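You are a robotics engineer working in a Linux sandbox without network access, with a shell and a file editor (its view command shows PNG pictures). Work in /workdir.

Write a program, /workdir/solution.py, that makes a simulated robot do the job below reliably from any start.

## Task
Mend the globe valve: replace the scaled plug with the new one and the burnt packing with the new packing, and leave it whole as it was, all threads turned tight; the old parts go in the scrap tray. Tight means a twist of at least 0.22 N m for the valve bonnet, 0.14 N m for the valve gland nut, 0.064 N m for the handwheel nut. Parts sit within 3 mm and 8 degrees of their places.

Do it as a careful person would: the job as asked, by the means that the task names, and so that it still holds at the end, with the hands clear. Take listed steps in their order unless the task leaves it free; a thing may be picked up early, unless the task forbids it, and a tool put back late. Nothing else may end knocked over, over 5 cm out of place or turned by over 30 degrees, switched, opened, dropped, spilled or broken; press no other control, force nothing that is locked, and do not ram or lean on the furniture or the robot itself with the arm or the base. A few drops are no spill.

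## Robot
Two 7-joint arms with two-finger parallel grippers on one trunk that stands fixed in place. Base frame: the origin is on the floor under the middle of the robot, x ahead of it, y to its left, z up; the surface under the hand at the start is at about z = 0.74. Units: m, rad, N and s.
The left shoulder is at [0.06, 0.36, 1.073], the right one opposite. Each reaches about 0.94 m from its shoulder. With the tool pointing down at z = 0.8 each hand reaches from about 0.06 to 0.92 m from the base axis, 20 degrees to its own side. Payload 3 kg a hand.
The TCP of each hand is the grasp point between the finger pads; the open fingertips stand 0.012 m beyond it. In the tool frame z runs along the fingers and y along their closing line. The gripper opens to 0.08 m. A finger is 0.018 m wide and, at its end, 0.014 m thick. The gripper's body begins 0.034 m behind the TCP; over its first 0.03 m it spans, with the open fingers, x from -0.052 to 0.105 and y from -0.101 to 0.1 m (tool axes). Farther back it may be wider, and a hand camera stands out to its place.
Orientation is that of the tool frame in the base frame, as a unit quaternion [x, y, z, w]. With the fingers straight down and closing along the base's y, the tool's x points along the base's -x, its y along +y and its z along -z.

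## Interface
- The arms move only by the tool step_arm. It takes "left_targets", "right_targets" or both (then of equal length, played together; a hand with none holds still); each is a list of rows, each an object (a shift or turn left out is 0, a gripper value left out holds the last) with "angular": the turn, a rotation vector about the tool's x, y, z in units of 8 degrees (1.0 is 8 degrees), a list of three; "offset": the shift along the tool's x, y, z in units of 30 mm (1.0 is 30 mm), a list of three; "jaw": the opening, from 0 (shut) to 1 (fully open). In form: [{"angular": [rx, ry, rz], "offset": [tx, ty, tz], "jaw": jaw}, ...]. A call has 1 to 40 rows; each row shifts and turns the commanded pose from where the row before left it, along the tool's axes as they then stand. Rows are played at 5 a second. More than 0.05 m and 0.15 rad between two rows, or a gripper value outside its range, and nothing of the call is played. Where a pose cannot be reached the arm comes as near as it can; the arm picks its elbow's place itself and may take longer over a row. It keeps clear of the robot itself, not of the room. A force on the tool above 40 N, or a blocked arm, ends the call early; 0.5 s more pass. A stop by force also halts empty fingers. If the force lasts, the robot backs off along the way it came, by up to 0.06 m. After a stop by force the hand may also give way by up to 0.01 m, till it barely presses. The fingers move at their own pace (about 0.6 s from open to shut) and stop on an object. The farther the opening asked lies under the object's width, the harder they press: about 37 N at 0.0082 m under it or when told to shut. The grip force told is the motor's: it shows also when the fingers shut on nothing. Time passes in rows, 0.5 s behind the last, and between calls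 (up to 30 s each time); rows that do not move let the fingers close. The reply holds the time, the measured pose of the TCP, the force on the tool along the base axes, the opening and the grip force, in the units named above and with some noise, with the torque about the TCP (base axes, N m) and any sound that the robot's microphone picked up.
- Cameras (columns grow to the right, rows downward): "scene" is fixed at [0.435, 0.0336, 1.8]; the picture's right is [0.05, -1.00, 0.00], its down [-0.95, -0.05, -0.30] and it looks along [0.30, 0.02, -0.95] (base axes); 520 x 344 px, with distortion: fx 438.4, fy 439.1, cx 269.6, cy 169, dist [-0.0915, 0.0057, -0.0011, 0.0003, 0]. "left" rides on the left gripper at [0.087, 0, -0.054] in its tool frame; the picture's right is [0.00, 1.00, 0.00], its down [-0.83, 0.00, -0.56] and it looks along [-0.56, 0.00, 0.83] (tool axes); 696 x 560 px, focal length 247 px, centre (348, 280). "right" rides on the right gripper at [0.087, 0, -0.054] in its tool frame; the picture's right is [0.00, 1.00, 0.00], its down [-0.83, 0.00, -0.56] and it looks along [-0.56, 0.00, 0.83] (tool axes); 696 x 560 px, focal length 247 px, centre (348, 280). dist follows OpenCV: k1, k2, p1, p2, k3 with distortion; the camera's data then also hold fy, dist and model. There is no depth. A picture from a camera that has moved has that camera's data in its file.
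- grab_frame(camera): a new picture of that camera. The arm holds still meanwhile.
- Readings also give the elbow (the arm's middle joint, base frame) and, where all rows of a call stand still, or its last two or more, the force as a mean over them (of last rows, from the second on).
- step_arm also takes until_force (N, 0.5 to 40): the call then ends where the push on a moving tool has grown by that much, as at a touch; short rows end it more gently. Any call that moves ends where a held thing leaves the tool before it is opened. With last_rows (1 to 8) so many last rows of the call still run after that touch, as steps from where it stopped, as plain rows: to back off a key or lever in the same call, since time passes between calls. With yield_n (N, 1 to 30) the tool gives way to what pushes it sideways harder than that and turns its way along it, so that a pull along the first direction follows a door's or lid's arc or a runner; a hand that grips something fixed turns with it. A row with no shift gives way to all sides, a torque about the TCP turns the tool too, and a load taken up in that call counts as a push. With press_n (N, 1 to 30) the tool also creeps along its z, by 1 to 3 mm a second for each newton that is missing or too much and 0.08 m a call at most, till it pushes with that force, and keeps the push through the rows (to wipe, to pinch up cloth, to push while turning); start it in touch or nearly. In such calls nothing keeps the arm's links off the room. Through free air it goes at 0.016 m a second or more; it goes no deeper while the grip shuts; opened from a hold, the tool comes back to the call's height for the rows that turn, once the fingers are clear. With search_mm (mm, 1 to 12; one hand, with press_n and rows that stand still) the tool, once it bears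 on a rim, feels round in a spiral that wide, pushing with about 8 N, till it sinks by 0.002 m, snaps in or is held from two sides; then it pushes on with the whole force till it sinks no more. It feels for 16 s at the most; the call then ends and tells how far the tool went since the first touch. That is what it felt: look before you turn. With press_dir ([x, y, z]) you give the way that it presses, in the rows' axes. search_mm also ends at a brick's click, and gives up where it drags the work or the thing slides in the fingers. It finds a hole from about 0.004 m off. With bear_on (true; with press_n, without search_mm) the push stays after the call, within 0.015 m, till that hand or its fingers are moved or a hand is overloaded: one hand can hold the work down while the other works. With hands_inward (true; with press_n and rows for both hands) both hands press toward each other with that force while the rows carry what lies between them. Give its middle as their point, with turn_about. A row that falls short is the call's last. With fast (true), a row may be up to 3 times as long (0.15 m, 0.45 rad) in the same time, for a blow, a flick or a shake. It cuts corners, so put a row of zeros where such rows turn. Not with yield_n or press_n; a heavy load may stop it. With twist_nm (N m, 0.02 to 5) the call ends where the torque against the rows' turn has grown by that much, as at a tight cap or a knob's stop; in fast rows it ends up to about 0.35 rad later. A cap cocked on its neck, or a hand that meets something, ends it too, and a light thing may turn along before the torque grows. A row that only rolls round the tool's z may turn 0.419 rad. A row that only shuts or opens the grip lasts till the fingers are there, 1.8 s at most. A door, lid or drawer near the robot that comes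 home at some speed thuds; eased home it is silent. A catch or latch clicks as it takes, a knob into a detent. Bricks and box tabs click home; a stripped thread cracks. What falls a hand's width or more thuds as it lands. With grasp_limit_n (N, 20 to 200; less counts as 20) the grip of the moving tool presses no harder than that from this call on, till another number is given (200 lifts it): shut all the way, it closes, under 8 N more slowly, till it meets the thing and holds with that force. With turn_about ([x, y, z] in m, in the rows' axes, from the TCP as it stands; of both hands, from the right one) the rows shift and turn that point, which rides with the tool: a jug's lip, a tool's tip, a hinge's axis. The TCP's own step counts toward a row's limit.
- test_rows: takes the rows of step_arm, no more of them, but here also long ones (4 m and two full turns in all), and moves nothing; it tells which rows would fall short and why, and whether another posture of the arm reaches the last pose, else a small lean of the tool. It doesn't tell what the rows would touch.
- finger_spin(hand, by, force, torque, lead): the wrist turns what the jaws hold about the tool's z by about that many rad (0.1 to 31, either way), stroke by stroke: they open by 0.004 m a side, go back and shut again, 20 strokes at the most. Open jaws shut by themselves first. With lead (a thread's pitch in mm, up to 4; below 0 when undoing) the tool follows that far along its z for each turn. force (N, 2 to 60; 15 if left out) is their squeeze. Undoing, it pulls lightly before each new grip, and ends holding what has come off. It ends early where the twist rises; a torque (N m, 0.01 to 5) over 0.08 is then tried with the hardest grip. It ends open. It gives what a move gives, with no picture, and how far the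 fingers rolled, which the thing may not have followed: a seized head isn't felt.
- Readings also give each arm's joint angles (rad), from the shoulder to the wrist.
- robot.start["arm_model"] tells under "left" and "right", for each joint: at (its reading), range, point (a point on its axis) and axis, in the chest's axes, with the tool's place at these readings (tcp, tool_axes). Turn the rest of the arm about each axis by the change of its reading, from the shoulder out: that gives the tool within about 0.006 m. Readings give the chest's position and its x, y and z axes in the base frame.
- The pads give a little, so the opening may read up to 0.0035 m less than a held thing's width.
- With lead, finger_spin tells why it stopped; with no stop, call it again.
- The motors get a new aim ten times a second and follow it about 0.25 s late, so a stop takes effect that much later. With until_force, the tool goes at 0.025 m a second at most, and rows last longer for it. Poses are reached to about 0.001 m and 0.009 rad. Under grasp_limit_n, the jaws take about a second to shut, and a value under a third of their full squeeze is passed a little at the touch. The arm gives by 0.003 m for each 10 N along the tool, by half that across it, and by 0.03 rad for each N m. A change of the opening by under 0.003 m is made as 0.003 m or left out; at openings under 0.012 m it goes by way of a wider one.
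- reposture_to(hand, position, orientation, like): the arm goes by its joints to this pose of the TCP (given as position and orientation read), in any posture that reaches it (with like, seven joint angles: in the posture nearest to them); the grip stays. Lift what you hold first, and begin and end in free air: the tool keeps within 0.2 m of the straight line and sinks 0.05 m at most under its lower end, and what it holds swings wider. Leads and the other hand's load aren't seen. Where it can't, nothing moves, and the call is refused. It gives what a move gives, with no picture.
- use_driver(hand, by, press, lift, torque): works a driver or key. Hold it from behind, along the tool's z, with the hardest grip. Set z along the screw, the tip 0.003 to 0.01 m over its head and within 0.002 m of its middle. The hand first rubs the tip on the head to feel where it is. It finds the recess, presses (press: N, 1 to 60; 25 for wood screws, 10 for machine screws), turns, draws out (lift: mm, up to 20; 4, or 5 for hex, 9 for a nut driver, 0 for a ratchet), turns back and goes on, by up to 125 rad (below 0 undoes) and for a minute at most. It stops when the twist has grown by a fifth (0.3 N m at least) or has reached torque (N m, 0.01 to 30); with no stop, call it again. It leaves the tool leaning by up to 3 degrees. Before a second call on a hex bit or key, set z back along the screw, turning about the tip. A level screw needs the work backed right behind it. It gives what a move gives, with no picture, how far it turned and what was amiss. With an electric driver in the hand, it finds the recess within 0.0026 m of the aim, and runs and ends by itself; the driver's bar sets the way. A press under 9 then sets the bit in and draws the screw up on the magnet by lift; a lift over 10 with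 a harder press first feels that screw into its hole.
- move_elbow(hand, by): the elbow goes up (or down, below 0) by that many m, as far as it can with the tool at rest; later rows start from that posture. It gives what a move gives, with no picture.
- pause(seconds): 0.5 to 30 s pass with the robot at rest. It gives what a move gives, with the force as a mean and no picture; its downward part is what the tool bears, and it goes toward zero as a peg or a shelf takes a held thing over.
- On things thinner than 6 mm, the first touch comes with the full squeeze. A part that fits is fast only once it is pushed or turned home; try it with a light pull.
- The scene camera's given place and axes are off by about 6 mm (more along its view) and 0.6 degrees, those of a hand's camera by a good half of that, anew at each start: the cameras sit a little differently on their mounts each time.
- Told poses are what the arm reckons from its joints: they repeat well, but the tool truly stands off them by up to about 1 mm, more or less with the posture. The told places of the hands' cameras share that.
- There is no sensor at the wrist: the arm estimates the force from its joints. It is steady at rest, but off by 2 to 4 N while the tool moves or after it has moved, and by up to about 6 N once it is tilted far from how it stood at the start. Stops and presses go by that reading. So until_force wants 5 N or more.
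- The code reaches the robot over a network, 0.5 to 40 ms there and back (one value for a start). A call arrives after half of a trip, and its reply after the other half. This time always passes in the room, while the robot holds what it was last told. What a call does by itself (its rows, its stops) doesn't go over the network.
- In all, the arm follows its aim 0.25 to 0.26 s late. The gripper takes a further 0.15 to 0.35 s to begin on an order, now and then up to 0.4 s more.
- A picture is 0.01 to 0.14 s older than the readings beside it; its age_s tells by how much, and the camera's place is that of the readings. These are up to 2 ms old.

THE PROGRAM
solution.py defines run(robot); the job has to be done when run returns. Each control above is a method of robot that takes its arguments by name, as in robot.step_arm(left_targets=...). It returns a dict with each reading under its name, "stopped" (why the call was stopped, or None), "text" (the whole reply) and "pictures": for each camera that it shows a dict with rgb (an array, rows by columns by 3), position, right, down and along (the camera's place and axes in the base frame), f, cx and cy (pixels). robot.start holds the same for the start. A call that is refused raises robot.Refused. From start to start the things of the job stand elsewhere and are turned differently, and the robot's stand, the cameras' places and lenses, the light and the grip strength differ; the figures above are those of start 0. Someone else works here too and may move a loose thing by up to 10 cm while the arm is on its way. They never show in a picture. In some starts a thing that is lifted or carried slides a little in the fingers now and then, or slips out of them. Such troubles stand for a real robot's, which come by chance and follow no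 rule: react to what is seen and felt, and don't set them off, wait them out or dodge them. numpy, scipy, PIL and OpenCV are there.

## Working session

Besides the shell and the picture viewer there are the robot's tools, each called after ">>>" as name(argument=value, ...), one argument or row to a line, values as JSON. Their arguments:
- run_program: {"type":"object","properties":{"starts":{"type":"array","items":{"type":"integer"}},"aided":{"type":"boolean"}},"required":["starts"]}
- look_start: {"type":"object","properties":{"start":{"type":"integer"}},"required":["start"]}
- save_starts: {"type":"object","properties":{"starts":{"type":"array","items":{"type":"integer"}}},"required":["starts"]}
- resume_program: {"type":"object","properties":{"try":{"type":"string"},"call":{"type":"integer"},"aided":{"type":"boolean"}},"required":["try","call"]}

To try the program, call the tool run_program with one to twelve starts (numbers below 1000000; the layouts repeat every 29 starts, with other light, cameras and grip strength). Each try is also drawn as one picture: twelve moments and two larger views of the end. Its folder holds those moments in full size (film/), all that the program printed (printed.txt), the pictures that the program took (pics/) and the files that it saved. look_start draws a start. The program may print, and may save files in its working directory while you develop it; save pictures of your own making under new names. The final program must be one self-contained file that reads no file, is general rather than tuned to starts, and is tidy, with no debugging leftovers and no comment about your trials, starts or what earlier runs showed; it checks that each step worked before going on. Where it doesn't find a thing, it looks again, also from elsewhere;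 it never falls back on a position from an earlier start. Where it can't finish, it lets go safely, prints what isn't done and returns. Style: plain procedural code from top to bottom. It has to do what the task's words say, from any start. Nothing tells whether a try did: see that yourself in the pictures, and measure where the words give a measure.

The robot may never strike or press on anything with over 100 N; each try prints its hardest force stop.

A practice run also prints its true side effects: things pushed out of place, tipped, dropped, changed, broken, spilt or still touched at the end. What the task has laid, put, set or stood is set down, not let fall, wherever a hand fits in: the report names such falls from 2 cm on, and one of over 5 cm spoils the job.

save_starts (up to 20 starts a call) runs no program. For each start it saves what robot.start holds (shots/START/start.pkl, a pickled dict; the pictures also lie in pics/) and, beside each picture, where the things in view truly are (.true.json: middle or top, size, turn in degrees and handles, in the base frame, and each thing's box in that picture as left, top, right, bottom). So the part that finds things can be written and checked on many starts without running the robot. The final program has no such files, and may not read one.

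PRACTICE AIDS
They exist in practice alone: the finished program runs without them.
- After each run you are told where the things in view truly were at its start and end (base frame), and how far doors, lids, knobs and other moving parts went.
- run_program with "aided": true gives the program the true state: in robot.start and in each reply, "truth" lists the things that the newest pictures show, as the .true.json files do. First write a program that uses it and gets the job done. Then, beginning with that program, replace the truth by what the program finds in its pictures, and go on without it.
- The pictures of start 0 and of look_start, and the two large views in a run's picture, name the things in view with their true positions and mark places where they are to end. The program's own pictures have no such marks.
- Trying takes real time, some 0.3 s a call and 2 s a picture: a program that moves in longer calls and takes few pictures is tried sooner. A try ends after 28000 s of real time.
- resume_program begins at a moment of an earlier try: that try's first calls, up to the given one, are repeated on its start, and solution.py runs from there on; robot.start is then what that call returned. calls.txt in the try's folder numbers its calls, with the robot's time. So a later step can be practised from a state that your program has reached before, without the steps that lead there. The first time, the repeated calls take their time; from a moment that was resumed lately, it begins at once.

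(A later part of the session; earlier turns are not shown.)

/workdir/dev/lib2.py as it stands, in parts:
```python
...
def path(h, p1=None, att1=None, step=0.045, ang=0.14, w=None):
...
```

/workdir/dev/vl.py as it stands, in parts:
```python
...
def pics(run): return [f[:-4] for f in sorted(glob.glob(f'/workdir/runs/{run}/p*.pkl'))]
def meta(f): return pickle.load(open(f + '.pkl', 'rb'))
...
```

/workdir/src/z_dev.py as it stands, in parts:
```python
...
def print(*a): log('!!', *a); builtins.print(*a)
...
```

```bash
cd /workdir; cat src/d_truth.py src/e_handle.py src/f_valve.py
```

```text
# ---- perception by truth (development only)
NAMES = {'nut': 'handwheel nut', 'wheel': 'red handwheel', 'gland': 'valve gland nut', 'follower': 'follower', 'old packing': 'burnt packing',
         'new packing': 'new packing', 'bonnet': 'valve bonnet', 'spindle': 'valve spindle', 'old plug': 'scaled plug', 'new plug': 'new plug'}
def tr(name):
    key = NAMES.get(name, name)
    for n, t in KNOWN.items():
        if key in n and (name != 'wheel' or 'nut' not in n): return t
def tfoot(name):
    t = tr(name); return np.array([*t['centre'][:2], t['foot_top_z'][0]])
def cluttered(spots): return np.zeros(len(spots))
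def look(hand, tag=''):
    return call('grab_frame', camera=hand)
def survey():
    for hand in SIDE:
        s = SIDE[hand]
        link['home'].discard(hand)
        glide(hand, make_pose([0.52, 0.22 * s, 1.04], 0.0)); TAG[0] = 'survey'; look(hand)
    scene['valve'] = np.array([*tr('wheel')['centre'][:2], TABLE]); scene['valve yaw'] = 0.0; scene['wheel yaw'] = 0.0
    for hand in ('left', 'right'):
        p = scene['valve'] + UP * 0.225
        p[:2] -= max(distance(hand, p) - 0.76, 0) * heading(bearing(hand, p))[:2]
        for k, dz in ((-1.9, 0), (0, 0.06), (1.9, 0)):
            travel(hand, make_pose(p + UP * dz, mid_yaw(hand, p) + k)); TAG[0] = 'calib'; look(hand)
    TAG[0] = 'survey'
    for hand, pts in (('left', [(-0.2, 0.3), (0.0, 0.33), (-0.05, 0.12)]), ('right', [(-0.2, -0.2), (-0.03, -0.2)])):
        go_home(OTHER[hand])
        for d in pts:
            p = scene['valve'] + [*d, 0.25]
            if distance(hand, p) > 0.76: p[0] -= distance(hand, p) - 0.75
            travel(hand, make_pose(p, 0.0)); look(hand)
    for n, k in (('tray', 'scrap tray'), ('board', 'spares board')):
        t = tr(k); scene[n] = (np.array([*t['centre'][:2], TABLE]), np.radians(t['yaw']), t['size'][:2])
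    scene['leaflet'] = (scene['valve'] + [0.16, 0, 0], 0.0, 0.46)
    for n in ('new plug', 'new packing'):
        loose[n] = {'foot': tfoot(n), 'axes': np.eye(3)}
def see_valve(hand):
    TAG[0] = 'valve'; look(hand)
    t = tr('valve body')
    scene['valve'] = np.array([*t['centre'][:2], TABLE]) + NOISE * heading(RNG.uniform(0, TURN))
    scene['valve yaw'] = np.radians(t['yaw'] + 90)
def see_loose(hand, name):
    TAG[0] = 'loose ' + name; look(hand)
    t = tr(name)
    if 10 < t['tilt'] < 170: log('@@ lying', name, t)
    loose[name].update(foot=tfoot(name) + 0.5 * NOISE * heading(RNG.uniform(0, TURN)), axes=spin(np.radians(t['yaw'] + 90)), lost=False)
    return True
def see_held(hand):
    n = held[hand]['name']
    p, R = tool(hand)
    log('@@ held', n, (1000 * held[hand]['foot']).round(1), (1000 * R.T @ (tfoot(n) - p)).round(1), tr(n)['tilt'])
def search(name):
    loose[name] = {'foot': tfoot(name), 'axes': np.eye(3)}


# ---------------------------------------------------------------- picking up and setting down

def clearing(name):
    """The opening with which the fingers pass round a part."""
    return min(PARTS[name]['jaws'] + 0.018, 0.08)


def close_on(hand, name, foot, axes):
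    """Shuts the fingers and notes how the part sits in them."""
    opening = set_jaws(hand, 0)
    if abs(opening - PARTS[name]['jaws']) > 0.0035:
        set_jaws(hand, clearing(name))
        raise Setback(f'the fingers shut to {1000 * opening:.1f} mm, which is not the {name}')
    point, tool_axes = tool(hand)
    inside = tool_axes.T @ (foot - point) * [1, 0, 1]
    held[hand] = {'name': name, 'foot': inside, 'axes': tool_axes.T @ axes}
    loose.pop(name, None)
    fitted.pop(name, None)


def held_foot(hand):
    point, axes = tool(hand)
    return point + axes @ held[hand]['foot']


def let_go(hand):
    """Opens the fingers and returns the part's name, foot and axes."""
    foot, axes = held_foot(hand), tool(hand)[1] @ held[hand]['axes']
    name = held.pop(hand)['name']
    set_jaws(hand, clearing(name))
    return name, foot, axes


def carrying_pose(hand, foot, yaw):
    """The pose with about this yaw that has the held part upright on that foot."""
    axes = spin(yaw) @ DOWN
    axes = Rotation.from_rotvec(swing(axes @ held[hand]['axes'][:, 2], UP)).as_matrix() @ axes
    return pose_of(foot - axes @ held[hand]['foot'], axes, yaw)


def first_reachable(hand, choices):
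    """Of (cost, pose) pairs, the cheapest pose that the arm can get to from above."""
    for _, pose in sorted(choices, key=lambda choice: choice[0])[:14]:
        high = max(aim[hand][2], TRAVEL)
        if reachable(hand, at_height(aim[hand], high), at_height(pose, TRAVEL), pose):
            return pose
    return None


def wrist_in_reach(hand, pose):
    fingers = axes_of(pose)[:, 2]
    wrist = pose[:3] - 0.207 * fingers - link['shoulder'][hand]
    along = wrist @ fingers
    return np.hypot(np.sqrt(wrist @ wrist - along ** 2) - 0.088, along) < REACH - 0.08


def lowest_finger(pose):
    """How far the fingertips reach below the TCP."""
    return -(finger_points(0) @ axes_of(pose).T)[:, 2].min()


def grasp_choices(hand, name, tilts, avoid=()):
    """Poses for taking an upright part from above, with their costs."""
    foot, choices = loose[name]['foot'], []
    for yaw in mid_yaw(hand, foot) + np.radians(np.arange(-150, 151, 15)):
        for tilt in tilts:
            toward = bearing(hand, foot)
            outward = np.cos(yaw - toward)
            if (tilt and abs(outward) < 0.8) or any(abs(wrap(yaw - bad, np.pi)) < 0.6 for bad in avoid):
                continue
            pose = make_pose(foot, yaw, tilt * np.sign(outward))
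            height = max(PARTS[name]['grip'], lowest_finger(pose) + 0.001)
            pose = shifted(pose, UP * height - 0.006 * axes_of(pose)[:, 2] * [1, 1, 0])
            space = room(pose, clearing(name), [name])
            if space > 0.004 and wrist_in_reach(hand, pose) and wrist_in_reach(hand, at_height(pose, TRAVEL)):
                choices.append((0.2 * abs(yaw - toward) + 3 * tilt - 60 * min(space, 0.025), pose))
    return choices


def pick_up(hand, name, pose):
    """Takes a loose part with a pose planned for where it was last seen."""
    planned = loose[name]['foot']
    travel(hand, at_height(pose, pose[2] + 0.05), clearing(name))
    if not see_loose(hand, name):
        loose[name]['lost'] = True
        raise Setback(f'the {name} is not where it was')
    part = loose[name]
    if np.linalg.norm(part['foot'] - planned) > 0.015:
        raise Setback(f'the {name} has moved')
    pose = shifted(pose, part['foot'] - planned)
    glide(hand, shifted(pose, UP * (PARTS[name]['tall'] / 4 + 0.014)))
    floor = part['foot'][2] + lowest_finger(pose)
    if pose[2] < floor + 0.003:
        feel(hand, at_height(pose, floor - 0.004))
        blocked = aim[hand][2] > floor + 0.004
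        part['foot'] = part['foot'] + UP * (0 if blocked else tool(hand)[0][2] - floor)
        move(hand, shifted(aim[hand], UP * 0.0012))
    else:
        blocked = feel(hand, pose, step=0.004)
    if blocked:
        part.setdefault('avoid', []).append(pose[3])
        raise Setback(f'something is in the way of the fingers at the {name}')
    close_on(hand, name, part['foot'], part['axes'])
    glide(hand, shifted(aim[hand], UP * 0.03))


def set_down(hand, spot):
    """Stands the held part on a spot of the table or the tray."""
    name, choices = held[hand]['name'], []
    for yaw in mid_yaw(hand, spot) + np.radians(np.arange(-150, 151, 15)):
        pose = carrying_pose(hand, spot, yaw)
        if wrist_in_reach(hand, pose):
            cost = 0.2 * abs(yaw - bearing(hand, spot)) - 60 * min(room(pose, clearing(name)), 0.025)
            choices.append((cost, pose))
    pose = first_reachable(hand, choices)
    if pose is None:
        raise Setback(f'no way to set the {name} down')
    lower_and_release(hand, at_height(pose, max(pose[2], spot[2] + lowest_finger(pose))), spot[2])


def lower_and_release(hand, pose, floor):
    hang = 0.03 if held[hand]['name'] == 'spindle' else 0.0
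    travel(hand, shifted(pose, UP * (0.012 + hang)))
    feel(hand, shifted(pose, -UP * 0.006))
    name, foot, axes = let_go(hand)
    loose[name] = {'foot': np.array([*foot[:2], floor]), 'axes': axes}
    glide(hand, shifted(aim[hand], UP * 0.05))
    if not see_loose(hand, name):
        loose[name]['lost'] = True


def fetch(name, hands):
    """Gets a loose part upright into one of these hands, by way of a nearer spot if need be."""
    for _ in range(7):
        try:
            if name not in loose or loose[name].get('lost'):
                search(name)
            part = loose[name]
            nearest = sorted(SIDE, key=lambda hand: distance(hand, part['foot']))
            options = [(hand, [0.0]) for hand in hands] + [(hand, np.radians([0, 8, 16, 22, 27])) for hand in nearest]
            for rank, (hand, tilts) in enumerate(options):
                choices = grasp_choices(hand, name, tilts, part.get('avoid', ()))
                if choices:
                    go_home(OTHER[hand])
                    pose = first_reachable(hand, choices)
                    if pose is not None:
                        break
            else:
                part['lost'] = True
                raise Setback(f'no way to take hold of the {name}')
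            pick_up(hand, name, pose)
            if rank < len(hands):
                return hand
            set_down(hand, free_spot({hand, hands[0]}))
        except Setback as setback:
            print(f'Again: {setback}')
            make_safe()
    raise Setback(f'the {name} could not be picked up')


def make_safe():
    """Sets down whatever is held and lifts the hands clear."""
    for hand in SIDE:
        if hand in held:
            set_down(hand, free_spot([hand]))
        elif link['holding'] != hand and hand not in link['home']:
            if reading(hand, 'finger_force') > 5:
                set_jaws(hand, reading(hand, 'opening') + 0.016)
            rise(hand)


# ---------------------------------------------------------------- work on the valve

def on_axis(height):
    return scene['valve'] + UP * height


def valve_hands():
    """The hands that reach the valve with the tool upright, the right one first."""
    hands = [hand for hand in ('right', 'left') if distance(hand, scene['valve']) < REACH - 0.005]
    return hands or [min(SIDE, key=lambda hand: distance(hand, scene['valve']))]


def over_valve(hand, height, yaw=None, opening=None):
    """Brings the hand over the valve and finds the valve's axis afresh."""
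    yaw = bearing(hand, scene['valve']) if yaw is None else yaw
    travel(hand, make_pose(on_axis(height), yaw), opening)
    see_valve(hand)


def hold_wheel(hand):
    """Grips the handwheel from the side, so that the spindle cannot turn."""
    if link['holding'] == hand:
        return
    yaw = scene['valve yaw'] - SIDE[hand] * np.radians(80)
    pose = make_pose(on_axis(0.158) - 0.003 * heading(yaw), yaw, np.radians(84))
    above = shifted(pose, UP * 0.05 - 0.03 * heading(yaw))
    travel(hand, at_height(above, TRAVEL + 0.06), 0.08)
    glide(hand, above)
    see_valve(hand)
    pose[:3] = on_axis(0.158) - 0.003 * heading(yaw)
    glide(hand, shifted(pose, UP * 0.02))
    if feel(hand, pose, force=10, step=0.004):
        raise Setback('something is in the way of the hand that holds the wheel')
    link['holding'] = hand
    if abs(set_jaws(hand, 0) - PARTS['wheel']['jaws']) > 0.004:
        raise Setback('the wheel is not in the fingers')


def release_wheel():
    hand, link['holding'] = link['holding'], None
    if hand:
        set_jaws(hand, 0.08)
        glide(hand, shifted(aim[hand], UP * 0.03 - 0.07 * heading(aim[hand][3])))
        go_home(hand)


def stroke_ends(hand):
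    """The smallest and the greatest yaw that the wrist's last joint allows here."""
    now = reading(hand, 'joint angles')[6]
    low, high = link['roll range'][hand]
    return sorted(aim[hand][3] + SIDE[hand] * (angle - now) for angle in (low + 0.3, high - 0.3))


def roll_poses(hand, start, end, height, climb):
    return [make_pose(on_axis(height + climb * k), start + (end - start) * k) for k in (0, 1)]


def orbit_poses(hand, start, end, height, climb):
    """The tilted hand circles the bonnet's neck, with the spindle between its palm and its camera."""
    poses = []
    for k in np.linspace(0, 1, int(np.ceil(abs(end - start) / 0.26)) + 1):
        toward = start + (end - start) * k
        point = on_axis(height + climb * k) - 0.003 * heading(toward)
        poses.append(make_pose(point, toward - SIDE[hand] * np.pi, np.radians(38), toward))
    return poses


def unscrew(hand, name, poses_for, start, end):
    """Turns a part, stroke by stroke, till it follows a light pull. It ends in the fingers."""
    turns, pitch = THREADS[name]
    height, turned = fitted[name] + PARTS[name]['grip'], 0.0
    shut, wide = jaw_row(0), jaw_row(PARTS[name]['jaws'] + 0.012)
    set_jaws(hand, 0)
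    while turned < 2 * turns:
        if abs(reading(hand, 'opening') - PARTS[name]['jaws']) > 0.0035:
            raise Setback(f'the fingers are not on the {name}')
        share = (end - start) / TURN
        climb = pitch * min(share, max(turns - turned, 0))
        poses = poses_for(hand, start, end, height, climb)
        move(hand, *poses[1:], turn=0.2 if turned == 0 else 0.4, fast=True)
        turned, height = turned + share, height + climb
        fitted[name] = height - PARTS[name]['grip']
        if turned > 0.85 * turns:
            before = tool(hand)[0][2]
            move(hand, shifted(poses[-1], UP * 0.0045), step=0.0023)
            if tool(hand)[0][2] - before > 0.003:
                return
            move(hand, poses[-1])
        move(hand, *poses_for(hand, end, start, height, 0)[1:], turn=0.42, before=[wide], after=[shut], fast=True)
    raise Setback(f'the {name} does not come off its thread')


def descend_on(hand, name, yaw, lowest=0.0):
    """Brings the open fingers down round a part on the valve."""
    height = max(fitted[name] + PARTS[name]['grip'], lowest)
    top = max(z + PARTS[part]['tall'] for part, z in fitted.items())
    over_valve(hand, top + 0.03, yaw, clearing(name))
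    glide(hand, make_pose(on_axis(height + 0.012), aim[hand][3]))
    if feel(hand, make_pose(on_axis(height), aim[hand][3]), force=8, step=0.004):
        if aim[hand][2] > on_axis(height)[2] + 0.002:
            raise Setback(f'something is in the way of the fingers at the {name}')


def draw_off(hand):
    """Lifts the held part straight up till it is clear of the valve."""
    top = max([z + PARTS[name]['tall'] for name, z in fitted.items()] + [0.082])
    hang = 0.025 if held[hand]['name'] == 'spindle' else 0.0
    lift = on_axis(top + 0.006 + hang)[2] - held_foot(hand)[2]
    if feel(hand, shifted(aim[hand], UP * max(lift, 0.005)), force=14, step=0.005):
        name, foot, _ = let_go(hand)
        fitted[name] = foot[2] - scene['valve'][2]
        raise Setback(f'the {name} is caught on the valve')


def unscrew_from_above(hand, name):
    yaw = mid_yaw(hand, scene['valve']) - 2.3
    descend_on(hand, name, yaw)
    start, end = stroke_ends(hand)
    unscrew(hand, name, roll_poses, yaw, end)
    close_on(hand, name, on_axis(fitted[name] + 0.0045), np.eye(3))
    draw_off(hand)


def lift_off(hand, name):
    descend_on(hand, name, None, LOWEST_OVER_SPINDLE if 'spindle' in fitted else 0.0)
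    close_on(hand, name, on_axis(fitted[name]), spin(scene['valve yaw'] if name == 'wheel' else 0))
    if name == 'spindle':
        del fitted['bonnet']
    draw_off(hand)


def unscrew_bonnet():
    """Undoes the bonnet and leaves it resting on its thread."""
    hand = valve_hands()[0]
    height = fitted['bonnet'] + PARTS['bonnet']['grip']
    over_valve(hand, SPINDLE_TIP + 0.03, None, 0.046)
    ahead = bearing(hand, scene['valve'])
    for reach_round in np.radians([100, 90, 80, 70, 60]):
        start, end = sorted([ahead + SIDE[hand] * reach_round, ahead - SIDE[hand] * np.radians(10)])
        poses = orbit_poses(hand, start, end, height, 0)
        behind = shifted(poses[0], -0.04 * heading(start) + UP * 0.01)
        if reachable(hand, at_height(behind, TRAVEL), behind, *poses):
            break
    travel(hand, behind)
    glide(hand, shifted(poses[0], -0.012 * heading(start)))
    if feel(hand, poses[0], force=8, step=0.004):
        raise Setback('something is in the way of the fingers at the bonnet')
    unscrew(hand, 'bonnet', orbit_poses, start, end)
    feel(hand, shifted(aim[hand], -UP * 0.008))
    set_jaws(hand, 0.046)
    glide(hand, shifted(aim[hand], -0.04 * heading(end) + UP * 0.01))
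    for name in ('bonnet', 'old packing'):
        fitted[name] = PARTS[name]['seat'] + BONNET_LIFT


def lower_onto(hand, rest, mouth, yaw):
    """Lowers the held part onto the valve till its foot is at the rest height; it stays in the fingers."""
    name = held[hand]['name']
    travel(hand, carrying_pose(hand, on_axis(mouth + 0.02), yaw))
    see_valve(hand)
    see_held(hand)
    goal = carrying_pose(hand, on_axis(rest - 0.003), yaw)
    if 'spindle' in fitted:
        goal[2] = max(goal[2], on_axis(LOWEST_OVER_SPINDLE)[2])
    glide(hand, carrying_pose(hand, on_axis(mouth + 0.005), yaw))
    for nudge in [0, 1, 2, 3, 4, 5, 6]:
        aside = 0.0012 * heading(yaw + TURN * [0, 0, 3, 1.5, 4.5, 0.7, 3.7][nudge] / 6) * (nudge > 0)
        if nudge:
            move(hand, at_height(shifted(goal, aside), aim[hand][2] + 0.003), step=0.004)
        touched = feel(hand, shifted(goal, aside), step=0.003)
        if not touched or held_foot(hand)[2] < on_axis(rest + 0.003)[2]:
            return
    raise Setback(f'the {name} does not go onto the valve')


def screw_down(hand, name, turns, pitch):
    """Runs the held part down its thread to a little short of its seat."""
    start, end = stroke_ends(hand)[0], aim[hand][3]
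    height = tool(hand)[0][2] - scene['valve'][2] - 0.0008
    shut, wide = jaw_row(0), jaw_row(PARTS[name]['jaws'] + 0.012)
    fitted[name] = held_foot(hand)[2] - scene['valve'][2]
    del held[hand]
    left = turns - 0.15
    while True:
        share = min((end - start) / TURN, left)
        move(hand, roll_poses(hand, end, end - share * TURN, height, -pitch * share)[1], turn=0.4, fast=True)
        left, height = left - share, height - pitch * share
        if left < 0.01:
            break
        move(hand, make_pose(on_axis(height), end), turn=0.42, before=[wide], after=[shut], fast=True)
    move(hand, make_pose(on_axis(height), (start + end) / 2), turn=0.42, before=[wide], fast=True)


def tighten(hand, name, torque):
    """Twists a part on till it stands still under the torque."""
    for _ in range(6):
        reply = call('finger_spin', hand=hand, by=7, force=30, torque=torque, lead=1000 * THREADS[name][1])
        adopt_measured(hand)
        if 'torque asked' in reply['text'] and rolled(reply['text']) < 0.1:
            fitted[name] = PARTS[name]['seat']
            return
    raise Setback(f'the {name} does not get tight')


def rolled(text):
    return abs(float(text.split('fingers rolled')[1].strip(': ').split()[0].strip(',;')))


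def square_spindle():
    """Turns the spindle's square in line with the valve by pinching it between the flat pads."""
    hand, yaw = valve_hands()[0], scene['valve yaw']
    over_valve(hand, SPINDLE_TIP + 0.03, yaw, 0.022)
    glide(hand, make_pose(on_axis(0.1695), yaw))
    for twist in (0.5, -0.5, 0.25):
        if set_jaws(hand, 0) < 0.0083:
            move(hand, make_pose(on_axis(0.1695), yaw), after=[jaw_row(0.022)])
            return
        move(hand, make_pose(on_axis(0.1695), yaw + twist), before=[jaw_row(0.022)])
    raise Setback('the square of the spindle does not line up')
```

```bash
cd /workdir; cat src/g_job.py src/z_dev.py dev/build.sh dev/sum.sh dev/vl.py
```

```text
# ---------------------------------------------------------------- the job

def on_valve(name):
    """Whether a part is on the valve; one that has gone astray is looked for first."""
    if loose.get(name, {}).get('lost'):
        search(name)
    return name in fitted


def park(hand):
    set_down(hand, free_spot([hand]))


def remove(name):
    hand = valve_hands()[0]
    if on_valve(name):
        if name == 'nut':
            hold_wheel(OTHER[hand])
        if name in THREADS:
            unscrew_from_above(hand, name)
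        else:
            lift_off(hand, name)
        park(hand)
    release_wheel()


def scrap(name, end):
    """Takes an old part off the valve and sets it down in one end of the tray."""
    middle, yaw, _ = scene['tray']
    spot = middle + 0.02 * end * heading(yaw) + UP * 0.004
    carriers = [hand for hand in ('right', 'left') if distance(hand, spot) < REACH]
    if on_valve(name):
        hand = ([hand for hand in valve_hands() if hand in carriers] + valve_hands())[0]
        lift_off(hand, name)
        if hand not in carriers:
            set_down(hand, free_spot(SIDE))
    if name in loose:
        hand = fetch(name, carriers)
    set_down(hand, spot)


def refit(name, raised, mouth):
    """Puts a part on the valve that needs no turning."""
    if not on_valve(name):
        hand = fetch(name, valve_hands())
        yaw = bearing(hand, scene['valve'])
        if name == 'wheel':
            spokes = DOWN @ held[hand]['axes'][:, 0]
            yaw += wrap(scene['valve yaw'] - np.arctan2(spokes[1], spokes[0]) - yaw, np.pi / 2)
        lower_onto(hand, PARTS[name]['seat'] + raised, mouth, yaw)
        let_go(hand)
        fitted[name] = PARTS[name]['seat'] + raised
    if name == 'spindle':
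        fitted['bonnet'] = PARTS['bonnet']['seat'] + BONNET_LIFT


def screw_on(name, raised, turns, torque):
    hand = valve_hands()[0]
    if name == 'nut':
        hold_wheel(OTHER[hand])
    if on_valve(name):
        descend_on(hand, name, mid_yaw(hand, scene['valve']))
    else:
        fetch(name, [hand])
        lower_onto(hand, PARTS[name]['seat'] + raised, SPINDLE_TIP, mid_yaw(hand, scene['valve']) + 2.3)
        screw_down(hand, name, turns, raised / turns)
    tighten(hand, name, torque)
    for part in fitted:
        fitted[part] = PARTS[part]['seat']
    rise(hand)


def persist(task, step, *arguments):
    """Carries out one step of the job, and begins it again after a setback."""
    for _ in range(4):
        try:
            return step(*arguments)
        except Setback as setback:
            print(f'Setback while trying to {task}: {setback}')
            make_safe()
    raise Setback(f'could not {task}')


def mend():
    persist('find the valve and its spares', survey)
    persist('take off the handwheel nut', remove, 'nut')
    persist('take off the handwheel', remove, 'wheel')
    persist('take off the gland nut', remove, 'gland')
    persist('take off the gland follower', remove, 'follower')
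    persist('undo the bonnet', unscrew_bonnet)
    persist('scrap the burnt packing', scrap, 'old packing', 1)
    persist('lift out the bonnet and the spindle', remove, 'spindle')
    persist('scrap the scaled plug', scrap, 'old plug', -1)
    persist('fit the new plug', refit, 'new plug', 0, 0.082)
    persist('fit the spindle and the bonnet', refit, 'spindle', 0, 0.118)
    persist('fit the new packing', refit, 'new packing', BONNET_LIFT, SPINDLE_TIP)
    persist('fit the gland follower', refit, 'follower', BONNET_LIFT, SPINDLE_TIP)
    persist('tighten the gland nut and the bonnet', screw_on, 'gland', 0.0113, 8, 0.33)
    persist('line up the spindle', square_spindle)
    persist('fit the handwheel', refit, 'wheel', 0, SPINDLE_TIP)
    persist('tighten the handwheel nut', screw_on, 'nut', 0.005, 6, 0.13)


def run(robot):
    start = robot.start
    chest, chest_axes = np.array(start['chest position']), np.array(start['chest axes'])
    link.update(robot=robot, readings=start, home=set(), holding=None)
    link['shoulder'] = {hand: chest + start['arm_model'][hand]['point'][0] @ chest_axes for hand in SIDE}
    link['roll range'] = {hand: start['arm_model'][hand]['range'][6] for hand in SIDE}
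    for hand in SIDE:
        aim[hand] = np.zeros(6)
        adopt_measured(hand)
    fitted.update({name: part['seat'] for name, part in PARTS.items() if 'new' not in name})
    try:
        mend()
        go_home(valve_hands()[0])
        release_wheel()
    except Setback as setback:
        print(f'Not done: {setback}')


# ---- development hooks
import builtins, pickle, time, json, os, traceback, functools
from PIL import Image
np.set_printoptions(precision=4, suppress=True, linewidth=220)
LOG = open('log.txt', 'a')
def log(*a): builtins.print(*a, file=LOG, flush=True)
def print(*a): log('!!', *a); builtins.print(*a)
KNOWN, TAG, COUNT, DEPTH = {}, [''], [0], [0]
CFG = json.load(open('/workdir/dev/cfg.json'))
NOISE = CFG.get('noise', 0); RNG = np.random.default_rng(1)
_call = call
def call(control, **a):
    if COUNT[0] == 0:
        for t in link['robot'].start.get('truth', []): KNOWN[t['name']] = t
    r = _call(control, **a); COUNT[0] += 1
    for t in r.get('truth', []): KNOWN[t['name']] = t
    ind = ' ' * DEPTH[0]
    if control == 'test_rows':
        if 'fall short' in r['text']: log(ind, f'#{COUNT[0]} test', r['text'][:150])
        return r
    h = a.get('hand') or a.get('camera') or ('left' if 'left_targets' in a else 'right')
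    if control == 'grab_frame':
        pic = r['pictures'][h]; n = f'p{COUNT[0]:04d}'
        cv2.imwrite(n + '.png', pic['rgb'][..., ::-1])
        st = {k: v for k, v in link['readings'].items() if k not in ('pictures', 'text', 'arm_model', 'truth')}
        pickle.dump(dict(pic={k: v for k, v in pic.items() if k != 'rgb'}, state=st, hand=h, tag=TAG[0], known=dict(KNOWN), held=held, loose=loose, fitted=fitted,
                         scene={k: v for k, v in scene.items() if k != 'bare'}), open(n + '.pkl', 'wb'))
        log(ind, f'#{COUNT[0]} pic {h} {TAG[0]}')
        return r
    p, R = tool(h)
    o = {k: v for k, v in a.items() if 'targets' not in k and k not in ('hand', 'fast')}
    rows = a.get(h + '_targets', [])
    log(ind, f"#{COUNT[0]} [{r['time']:.0f}] {h[0]} {control[:4]} n={len(rows)} {o or ''} p={p} yaw={np.degrees(aim[h][3]):.0f} t={np.degrees(np.hypot(*aim[h][4:])):.0f} d={((p-aim[h][:3])*1000).round(1)} F={r[h+'_contact_force']} Mz={r[h+'_moment'][2]} w={r[h+'_opening']} q7={r[h+'_joint angles'][6]}")
    for l in r['text'].split('\n'):
        if not l.startswith(('time', 'left_', 'right_', 'chest', 'left joints', 'right joints', 'stops so far')): log(ind, '     |', l.replace("the force on the tool changed by as much as was asked; the commanded pose now lies on the row's line, as far along as the tool got", 'touch'))
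    return r
def traced(f):
    @functools.wraps(f)
    def g(*a, **k):
        log(' ' * DEPTH[0] + '>', f.__name__, *[x for x in a if isinstance(x, (str, float, int, list))], f"t={link['readings']['time']:.0f}")
        DEPTH[0] += 1
        try: return f(*a, **k)
        except Setback as e: log(' ' * DEPTH[0] + '< Setback', f.__name__, e); raise
        finally: DEPTH[0] -= 1
    return g
for _n in 'survey hold_wheel release_wheel unscrew unscrew_bonnet unscrew_from_above lift_off draw_off set_down fetch pick_up lower_onto screw_down tighten square_spindle search make_safe stand_up'.split():
    if _n in globals(): globals()[_n] = traced(globals()[_n])
_persist = persist
STEP = [0]
def persist(task, step, *a):
    STEP[0] += 1
    res = CFG.get('resume')
    if res:
        k = CFG['step']
        if STEP[0] < k: return
        if STEP[0] == k:
            st = pickle.load(open(f'/workdir/runs/{res}/state{k}.pkl', 'rb'))
            for n in ('aim', 'command', 'held', 'loose', 'fitted', 'scene', 'KNOWN'): globals()[n].clear(); globals()[n].update(st[n])
            link.update(st['link']); COUNT[0] = st['count']
    if STEP[0] > CFG.get('last', 99): return
    st = {n: globals()[n] for n in ('aim', 'command', 'held', 'loose', 'fitted', 'scene', 'KNOWN')}
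    st.update(link={k: v for k, v in link.items() if k not in ('robot', 'readings')}, count=COUNT[0])
    pickle.dump(st, open(f'state{STEP[0]}.pkl', 'wb'))
    log(f"=== step {STEP[0]} {task} call={COUNT[0]} t={link['readings']['time']:.0f}")
    return _persist(task, step, *a)
_run = run
def run(robot):
    if 'arm_model' not in robot.start:
        s0 = pickle.load(open('/workdir/shots/0/start.pkl', 'rb'))
        robot.start['arm_model'] = s0['arm_model']
    try: _run(robot)
    except Exception: log(traceback.format_exc()); builtins.print(traceback.format_exc()[-150:])
    try:
        TAG[0] = 'end'; h = valve_hands()[0]
        if not held and not link['holding']:
            travel(h, make_pose(scene['valve'] + [-0.12, -0.08, 0.27], 0.0)); call('grab_frame', camera=h)
    except Exception: log(traceback.format_exc())
    for n, t in KNOWN.items():
        if 'centre' in t: log('END', n, t['centre'], t.get('yaw'), t.get('tilt'))
cd /workdir/src
case "$1" in
truth) cat a_head.py b_motion.py c_room.py d_truth.py e_handle.py f_valve.py g_job.py z_dev.py > ../solution.py;;
dev) cat a_head.py b_motion.py c_room.py d_see.py d_find.py e_handle.py f_valve.py g_job.py z_dev.py > ../solution.py;;
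final) cat a_head.py b_motion.py c_room.py d_see.py d_find.py e_handle.py f_valve.py g_job.py > ../solution.py;;
esac
python -m pyflakes ../solution.py 2>/dev/null | head; python -c "import ast;ast.parse(open('../solution.py').read())"
cd /workdir; date; for d in runs/$1_*; do echo == $d $(grep "=== step" $d/log.txt | sed 's/=== step \([0-9]*\).* t=/\1:/' | tr '\n' ' '); grep -n "!!\|Error\|@@" $d/log.txt | head -${2:-12} | cut -c1-200; done
import pickle, glob, cv2, numpy as np
def load(f):
    d = pickle.load(open(f + '.pkl', 'rb')); d['pic']['rgb'] = cv2.imread(f + '.png')[..., ::-1].copy(); d['file'] = f
    return d
def pics(run): return [f[:-4] for f in sorted(glob.glob(f'/workdir/runs/{run}/p*.pkl'))]
def meta(f): return pickle.load(open(f + '.pkl', 'rb'))
import builtins, sys
def solution(extra=('d_see.py',)):
    G = {}
    for f in ('a_head.py', 'b_motion.py', 'c_room.py') + tuple(extra):
        exec(compile(open('/workdir/src/' + f).read(), f, 'exec'), G)
    np.set_printoptions(precision=2, suppress=True, linewidth=200)
    return G
def draw(view, pixels_list, box=None, sc=4, rgb=None):
    im = np.clip(view['colours'] * 130, 0, 255).astype(np.uint8) if rgb is None else rgb
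    allp = np.vstack([p.reshape(-1, 2) for p in pixels_list])
    if box is None:
        lo = np.maximum(allp.min(0) - 10, 0).astype(int); hi = np.minimum(allp.max(0) + 10, [695, 559]).astype(int)
    else: lo, hi = np.array(box[:2]), np.array(box[2:])
    c = cv2.resize(np.ascontiguousarray(im[lo[1]:hi[1], lo[0]:hi[0]]), None, fx=sc, fy=sc, interpolation=cv2.INTER_CUBIC)
    for P, col in zip(pixels_list, [(0, 255, 0), (255, 0, 255), (0, 255, 255)]):
        for u in (P.mean(1) if P.ndim == 3 else P):
            q = (u - lo + 0.5) * sc - 0.5; cv2.circle(c, (int(q[0] * 16), int(q[1] * 16)), 12, col, -1, cv2.LINE_AA, 4)
    return c[::-1, ::-1].copy()
def sheet(ims, cols, f='/workdir/pics/m.png', labels=None):
    h = max(i.shape[0] for i in ims); w = max(i.shape[1] for i in ims)
    W = np.zeros((h * ((len(ims) + cols - 1) // cols), w * cols, 3), np.uint8)
    for k, i in enumerate(ims):
        W[h * (k // cols):, w * (k % cols):][:i.shape[0], :i.shape[1]] = i
        if labels: cv2.putText(W, labels[k], (w * (k % cols) + 3, h * (k // cols) + 14), 0, 0.45, (255, 255, 0))
    cv2.imwrite(f, W[..., ::-1])
from scipy.spatial.transform import Rotation
MP = np.array([0.0868, 0, -0.0534]); MA = np.array([[0, -0.8269, -0.5623], [1, 0, 0], [0, -0.5623, 0.8269]]); MA /= np.linalg.norm(MA, axis=0)
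def stage(G, d):
    """makes the solution's functions see this stored picture"""
    h = d['hand']; pic = d['pic']; st = dict(d['state'])
    if not d.get('settled'):
        R = np.array([pic['right'], pic['down'], pic['along']]).T @ MA.T
        st[h + '_position'] = pic['position'] - R @ MP; st[h + '_orientation'] = Rotation.from_matrix(R).as_quat()
    G['link'].update(readings=st, holding=d.get('holding'))
    G['call'] = lambda c, **a: {'pictures': {h: pic}}
    for k in ('held', 'loose', 'fitted', 'scene'): G[k].clear(); G[k].update(pickle.loads(pickle.dumps(d[k])))
    return h
def views(G, run, want=lambda d: True):
    G['cameras'].clear()
    for f in pics(run):
        m = meta(f)
        if m['hand'] not in G['cameras']:
            h = stage(G, load(f)); assert G['calibrate'](h), f
        if want(m):
            d = load(f); h = stage(G, d); yield d, G['look'](h)
RUNS = ['030_start1','030_start3','031_start0','031_start5','031_start9','031_start14','031_start18','031_start23']
```

```bash
cd /workdir; ls runs | tail -40; ls runs/030_start1 | head -80; cat dev/cons.py; cat dev/mont.py; cat dev/lay.py; ls shots | wc -l; ls shots/0 shots/0/pics
```

```text
013_start1
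014_start1
015_start1
016_start1
017_start1
018_start1
018_start2
018_start3
018_start4
019_start1
020_start1
021_start1
022_start1
023_start1
024_start1
025_start1
026_start1
027_start31
027_start33
027_start34
027_start35
027_start36
027_start38
027_start42
027_start44
028_start1
029_start1
029_start18
029_start2
029_start3
030_start1
030_start3
031_start0
031_start14
031_start18
031_start23
031_start5
031_start9
032_start0
033_start1
calls.txt
film
film.png
log.txt
p0002.pkl
p0002.png
p0004.pkl
p0004.png
p0008.pkl
p0008.png
p0010.pkl
p0010.png
p0012.pkl
p0012.png
p0016.pkl
p0016.png
p0018.pkl
p0018.png
p0023.pkl
p0023.png
p0029.pkl
p0029.png
p0060.pkl
p0060.png
p0069.pkl
p0069.png
p0081.pkl
p0081.png
p0085.pkl
p0085.png
p0109.pkl
p0109.png
p0113.pkl
p0113.png
p0125.pkl
p0125.png
p0129.pkl
p0129.png
p0174.pkl
p0174.png
p0186.pkl
p0186.png
p0190.pkl
p0190.png
p0202.pkl
p0202.png
p0206.pkl
p0206.png
p0218.pkl
p0218.png
p0223.pkl
p0223.png
p0231.pkl
p0231.png
p0239.pkl
p0239.png
p0247.pkl
p0247.png
p0257.pkl
p0257.png
p0266.pkl
p0266.png
p0276.pkl
p0276.png
p0285.pkl
p0285.png
p0293.pkl
p0293.png
p0301.pkl
p0301.png
p0329.pkl
p0329.png
p0337.pkl
p0337.png
p0346.pkl
p0346.png
p0355.pkl
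p0355.png
p0365.pkl
p0365.png
import sys; sys.path.insert(0,'/workdir/dev')
import vl, pickle, numpy as np
G=vl.solution(); globals().update({k:v for k,v in G.items() if not k.startswith('__')})
def secs(stack): return [np.array(s)/1000+[0,z] for n,z in stack.items() for s in SECTIONS[n]]
def locate(v,S,foot,zfree=0.0001):
    O=turned_outline(S,v['eye']-foot); sh=grid(0.006,0.0007); m=match(v,O+foot,sh)
    x=settle(v,lambda x:project(v,O+foot+x),sh[m.argmax()],np.array([.003,.003,zfree])); return foot+x,O,m.max()
NAMES = {'nut': 'handwheel nut', 'wheel': 'red handwheel', 'gland': 'valve gland nut', 'follower': 'gland follower', 'old packing': 'burnt packing',
         'new packing': 'new packing', 'bonnet': 'valve bonnet', 'spindle': 'valve spindle', 'old plug': 'scaled plug', 'new plug': 'new plug'}
ims=[];lab=[];allc=[]
for run in vl.RUNS:
    out=[];cal={}
    for d,v in vl.views(G,run,lambda m:m['tag'] in('calib','valve') or m['tag'].startswith('loose')):
        if d['tag'].startswith('loose'):
            n=d['tag'][6:]; stack={n:0}; t=d['known'][NAMES[n]]; foot=np.array([*t['centre'][:2],t['foot_top_z'][0]])
            if n=='spindle': stack['bonnet']=0
        else:
            if abs(v['axes'][2,2])<0.7: continue
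            n='V'; stack={'body':0,**d['fitted']}; t=d['known'].get('globe valve body') or d['known']['red handwheel']; foot=np.array([*t['centre'][:2],0.74])
        f,O,m=locate(v,secs(stack),foot); f3,_,_=locate(v,secs(stack),foot,0.005)
        if d['tag']=='calib': cal.setdefault(d['hand'],[]).append((f-foot,v['eye']-foot-UP*0.16,tool(d['hand'])[1]))
        else: out.append(f"{d['file'][-3:]}{d['hand'][0]} {n[:5]} {(1000*(f-foot))[:2].round(1).tolist()} z{1000*(f3-foot)[2]:.1f} {m:.2f}")
        if run=='030_start1' and len(ims)<24: ims.append(vl.draw(v,[project(v,O+f)],sc=2)); lab.append(d['file'][-3:])
    if run in('030_start1','031_start0'): print(run,'; '.join(out))
    for h,c in cal.items():
        # position error = common + (tool-frame x bias, y bias) turned with the tool
        A=np.vstack([np.c_[np.eye(2),R[:2,:2]] for e,ey,R in c]); b=np.concatenate([e[:2] for e,_,_ in c]); x=np.linalg.lstsq(A,b,rcond=None)[0]
        print(run,h,'common',x[:2]*1000,'tool bias',x[2:]*1000,'res',np.abs(A@x-b).max().round(4)*1000); allc.append(x*1000)
print(np.mean(allc,0),np.std(allc,0)); vl.sheet(ims,8,labels=lab)
import sys
from PIL import Image, ImageDraw
# usage: mont.py dir cols scale name[:x0,y0,x1,y1] ...   (pictures are turned by 180 degrees unless the name ends in !)
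d=sys.argv[1]; cols=int(sys.argv[2]); sc=float(sys.argv[3])
ims=[]
for a in sys.argv[4:]:
    n,*c=a.split(':')
    rot=not n.endswith('!'); n=n.rstrip('!')
    im=Image.open(f'{d}/{n}.png').convert('RGB')
    if rot: im=im.rotate(180)
    if c: im=im.crop(tuple(map(int,c[0].split(','))))
    im=im.resize((int(im.width*sc),int(im.height*sc)),Image.LANCZOS)
    ImageDraw.Draw(im).text((3,3),n,fill=(255,255,0))
    ims.append(im)
w=max(i.width for i in ims); h=max(i.height for i in ims)
W=Image.new('RGB',(w*cols,h*((len(ims)+cols-1)//cols)))
for i,im in enumerate(ims): W.paste(im,(w*(i%cols),h*(i//cols)))
W.save('/workdir/pics/m.png')
import json, glob, pickle, numpy as np
for k in range(29):
    T={}
    for f in glob.glob(f'shots/{k}/pics/*.true.json'):
        d=json.load(open(f)); d=d if isinstance(d,list) else d.get('things',d)
        for t in d: T[t['name']]=t
    def g(n):
        t=T.get(n)
        if not t: return '-'
        c=t.get('centre') or t.get('top'); return f"({c[0]:.3f},{c[1]:.3f},{c[2]:.3f}) y{t['yaw']:.0f} t{t.get('tilt')}"
    print(k,'V',g('red handwheel')[:14],'| plug',g('new plug'),'| pack',g('new packing'),'| tray',g('scrap tray'),'| brd',g('valve spares board'),'| post',g('globe valve leaflet'))
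29
shots/0:
pics
start.pkl

shots/0/pics:
000_left.json
000_left.png
000_left.true.json
000_right.json
000_right.png
000_right.true.json
000_scene.json
000_scene.png
000_scene.true.json
```

View /workdir/start0/pics/000_scene.png

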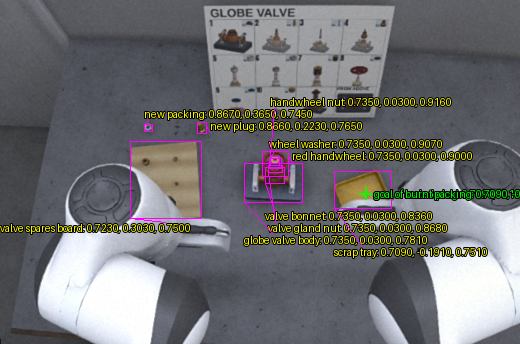

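```bash
cd /workdir; python - <<'E'
import sys; sys.path.insert(0,'dev')
import vl
for run in vl.RUNS:
    print(run,[(f[-4:],vl.meta(f)['hand'][0],vl.meta(f)['tag'][:3]) for f in vl.pics(run) if vl.meta(f)['tag'] in('survey',)])
E
python dev/lay.py; python dev/mont.py runs/031_start0 3 0.7 $(python - <<'E'
import sys; sys.path.insert(0,'dev')
import vl
print(' '.join(f[-5:] for f in vl.pics('031_start0') if vl.meta(f)['tag']=='survey'))
E
)
```

```text
030_start1 [('0002', 'l', 'sur'), ('0004', 'r', 'sur'), ('0008', 'l', 'sur'), ('0010', 'l', 'sur'), ('0012', 'l', 'sur'), ('0016', 'r', 'sur'), ('0018', 'r', 'sur')]
030_start3 [('0002', 'l', 'sur'), ('0004', 'r', 'sur'), ('0008', 'l', 'sur'), ('0010', 'l', 'sur'), ('0012', 'l', 'sur'), ('0016', 'r', 'sur'), ('0018', 'r', 'sur')]
031_start0 [('0002', 'l', 'sur'), ('0004', 'r', 'sur'), ('0028', 'l', 'sur'), ('0030', 'l', 'sur'), ('0032', 'l', 'sur'), ('0036', 'r', 'sur'), ('0038', 'r', 'sur')]
031_start5 [('0002', 'l', 'sur'), ('0004', 'r', 'sur'), ('0028', 'l', 'sur'), ('0030', 'l', 'sur'), ('0032', 'l', 'sur'), ('0036', 'r', 'sur'), ('0038', 'r', 'sur')]
031_start9 [('0002', 'l', 'sur'), ('0004', 'r', 'sur'), ('0028', 'l', 'sur'), ('0030', 'l', 'sur'), ('0032', 'l', 'sur'), ('0036', 'r', 'sur'), ('0038', 'r', 'sur')]
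031_start14 [('0002', 'l', 'sur'), ('0004', 'r', 'sur'), ('0028', 'l', 'sur'), ('0030', 'l', 'sur'), ('0032', 'l', 'sur'), ('0036', 'r', 'sur'), ('0038', 'r', 'sur')]
031_start18 [('0002', 'l', 'sur'), ('0004', 'r', 'sur'), ('0028', 'l', 'sur'), ('0030', 'l', 'sur'), ('0032', 'l', 'sur'), ('0036', 'r', 'sur'), ('0038', 'r', 'sur')]
031_start23 [('0002', 'l', 'sur'), ('0004', 'r', 'sur'), ('0028', 'l', 'sur'), ('0030', 'l', 'sur'), ('0032', 'l', 'sur'), ('0036', 'r', 'sur'), ('0038', 'r', 'sur')]
0 V (0.735,0.030,0 | plug (0.866,0.223,0.765) y-129 t0 | pack (0.867,0.365,0.745) y-106 t0 | tray (0.709,-0.191,0.751) y-68 t0 | brd (0.723,0.303,0.750) y-81 t0 | post -
1 V (0.635,-0.020, | plug (0.574,0.220,0.774) y75 t0 | pack (0.648,0.367,0.745) y31 t0 | tray (0.661,-0.273,0.751) y-114 t0 | brd (0.622,0.217,0.750) y-85 t0 | post -
2 V (0.635,0.030,0 | plug (0.761,0.090,0.765) y-78 t0 | pack (0.726,0.356,0.754) y167 t0 | tray (0.659,-0.198,0.751) y-100 t0 | brd (0.644,0.311,0.750) y-74 t0 | post -
3 V (0.735,0.080,0 | plug (0.679,0.360,0.774) y156 t0 | pack (0.908,0.369,0.745) y25 t0 | tray (0.745,-0.167,0.751) y-54 t0 | brd - | post -
4 V (0.685,0.030,0 | plug (0.821,0.319,0.765) y92 t0 | pack (0.576,0.137,0.745) y3 t0 | tray (0.716,-0.218,0.751) y-74 t0 | brd (0.661,0.311,0.750) y-102 t0 | post -
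5 V (0.635,0.030,0 | plug (0.723,0.392,0.774) y55 t0 | pack (0.696,0.257,0.754) y-51 t0 | tray - | brd - | post -
6 V (0.635,0.030,0 | plug (0.680,0.356,0.774) y134 t0 | pack (0.791,0.272,0.745) y-124 t0 | tray (0.668,-0.178,0.751) y-69 t0 | brd (0.641,0.280,0.750) y-96 t0 | post -
7 V (0.635,-0.020, | plug (0.574,0.202,0.774) y-107 t0 | pack (0.755,0.268,0.745) y64 t0 | tray (0.608,-0.223,0.751) y-89 t0 | brd (0.613,0.218,0.750) y-92 t0 | post -
8 V (0.685,-0.120, | plug (0.832,0.174,0.765) y71 t0 | pack (0.773,-0.044,0.745) y-161 t0 | tray - | brd (0.660,0.164,0.750) y-98 t0 | post -
9 V (0.685,-0.070, | plug (0.637,0.198,0.774) y-159 t0 | pack (0.583,0.041,0.745) y-4 t0 | tray - | brd (0.690,0.188,0.750) y-88 t0 | post -
10 V (0.685,-0.120, | plug (0.695,0.234,0.765) y-91 t0 | pack (0.830,0.114,0.745) y-127 t180 | tray - | brd (0.695,0.120,0.750) y-90 t0 | post -
11 V (0.685,-0.070, | plug (0.770,0.205,0.774) y21 t0 | pack (0.600,-0.051,0.745) y22 t0 | tray (0.712,-0.275,0.751) y-69 t0 | brd - | post -
12 V (0.735,-0.070, | plug (0.744,0.284,0.765) y-152 t0 | pack (0.884,0.230,0.749) y89 t90 | tray - | brd (0.766,0.165,0.750) y-93 t0 | post -
13 V (0.635,-0.020, | plug (0.720,0.233,0.774) y-163 t0 | pack (0.586,0.223,0.754) y32 t0 | tray (0.618,-0.271,0.751) y-80 t0 | brd (0.634,0.237,0.750) y-85 t0 | post -
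14 V (0.635,0.080,0 | plug (0.726,0.152,0.765) y87 t0 | pack (0.710,0.199,0.745) y65 t0 | tray (0.600,-0.125,0.751) y-72 t0 | brd (0.639,0.368,0.750) y-75 t0 | post -
15 V (0.635,-0.020, | plug (0.686,0.215,0.774) y-44 t0 | pack (0.734,0.066,0.745) y39 t0 | tray (0.621,-0.259,0.751) y-86 t0 | brd (0.651,0.237,0.750) y-94 t0 | post -
16 V (0.635,0.080,0 | plug (0.772,0.203,0.765) y64 t0 | pack (0.573,0.277,0.754) y-62 t0 | tray (0.604,-0.204,0.751) y-62 t0 | brd (0.631,0.318,0.750) y-84 t0 | post -
17 V (0.685,-0.120, | plug (0.813,0.214,0.774) y110 t0 | pack (0.588,-0.042,0.745) y144 t0 | tray - | brd - | post -
18 V (0.785,-0.070, | plug (0.831,0.306,0.765) y-101 t0 | pack (0.840,0.290,0.745) y157 t180 | tray (0.753,-0.339,0.751) y-79 t0 | brd (0.793,0.173,0.750) y-86 t0 | post -
19 V (0.635,-0.070, | plug (0.752,0.045,0.765) y-112 t0 | pack (0.471,0.004,0.745) y-41 t0 | tray (0.651,-0.316,0.751) y-80 t0 | brd (0.623,0.213,0.750) y-105 t0 | post -
20 V (0.685,0.030,0 | plug (0.758,0.151,0.765) y-65 t0 | pack (0.793,0.376,0.749) y-24 t90 | tray (0.704,-0.181,0.751) y-88 t0 | brd - | post -
21 V (0.635,-0.120, | plug (0.757,0.224,0.765) y-112 t0 | pack (0.725,0.106,0.754) y-102 t0 | tray (0.660,-0.320,0.751) y-82 t0 | brd (0.634,0.137,0.750) y-87 t0 | post (0.886,-0.129,0.873) y-84 t0
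22 V (0.635,-0.070, | plug (0.696,0.060,0.765) y-164 t0 | pack (0.679,0.112,0.754) y-38 t0 | tray (0.623,-0.298,0.751) y-80 t0 | brd (0.645,0.170,0.750) y-90 t0 | post -
23 V (0.685,0.030,0 | plug (0.733,0.137,0.765) y-2 t0 | pack (0.789,0.139,0.745) y153 t0 | tray - | brd - | post -
24 V (0.735,0.030,0 | plug (0.823,0.229,0.753) y172 t79 | pack (0.572,0.085,0.745) y-3 t0 | tray - | brd - | post -
25 V (0.635,-0.070, | plug (0.603,0.105,0.753) y-12 t78 | pack (0.695,0.105,0.754) y59 t0 | tray (0.648,-0.301,0.751) y-70 t0 | brd (0.631,0.196,0.750) y-108 t0 | post -
26 V (0.635,-0.070, | plug (0.763,0.191,0.765) y-47 t0 | pack (0.546,-0.040,0.745) y-50 t0 | tray (0.602,-0.317,0.751) y-108 t0 | brd (0.622,0.166,0.750) y-99 t0 | post -
27 V (0.685,0.030,0 | plug (0.642,0.289,0.774) y-141 t0 | pack (0.741,0.401,0.754) y47 t0 | tray (0.689,-0.211,0.751) y-93 t0 | brd - | post -
28 V (0.635,-0.020, | plug (0.702,0.151,0.774) y86 t0 | pack (0.790,0.329,0.745) y147 t0 | tray - | brd (0.637,0.225,0.750) y-90 t0 | post -
```

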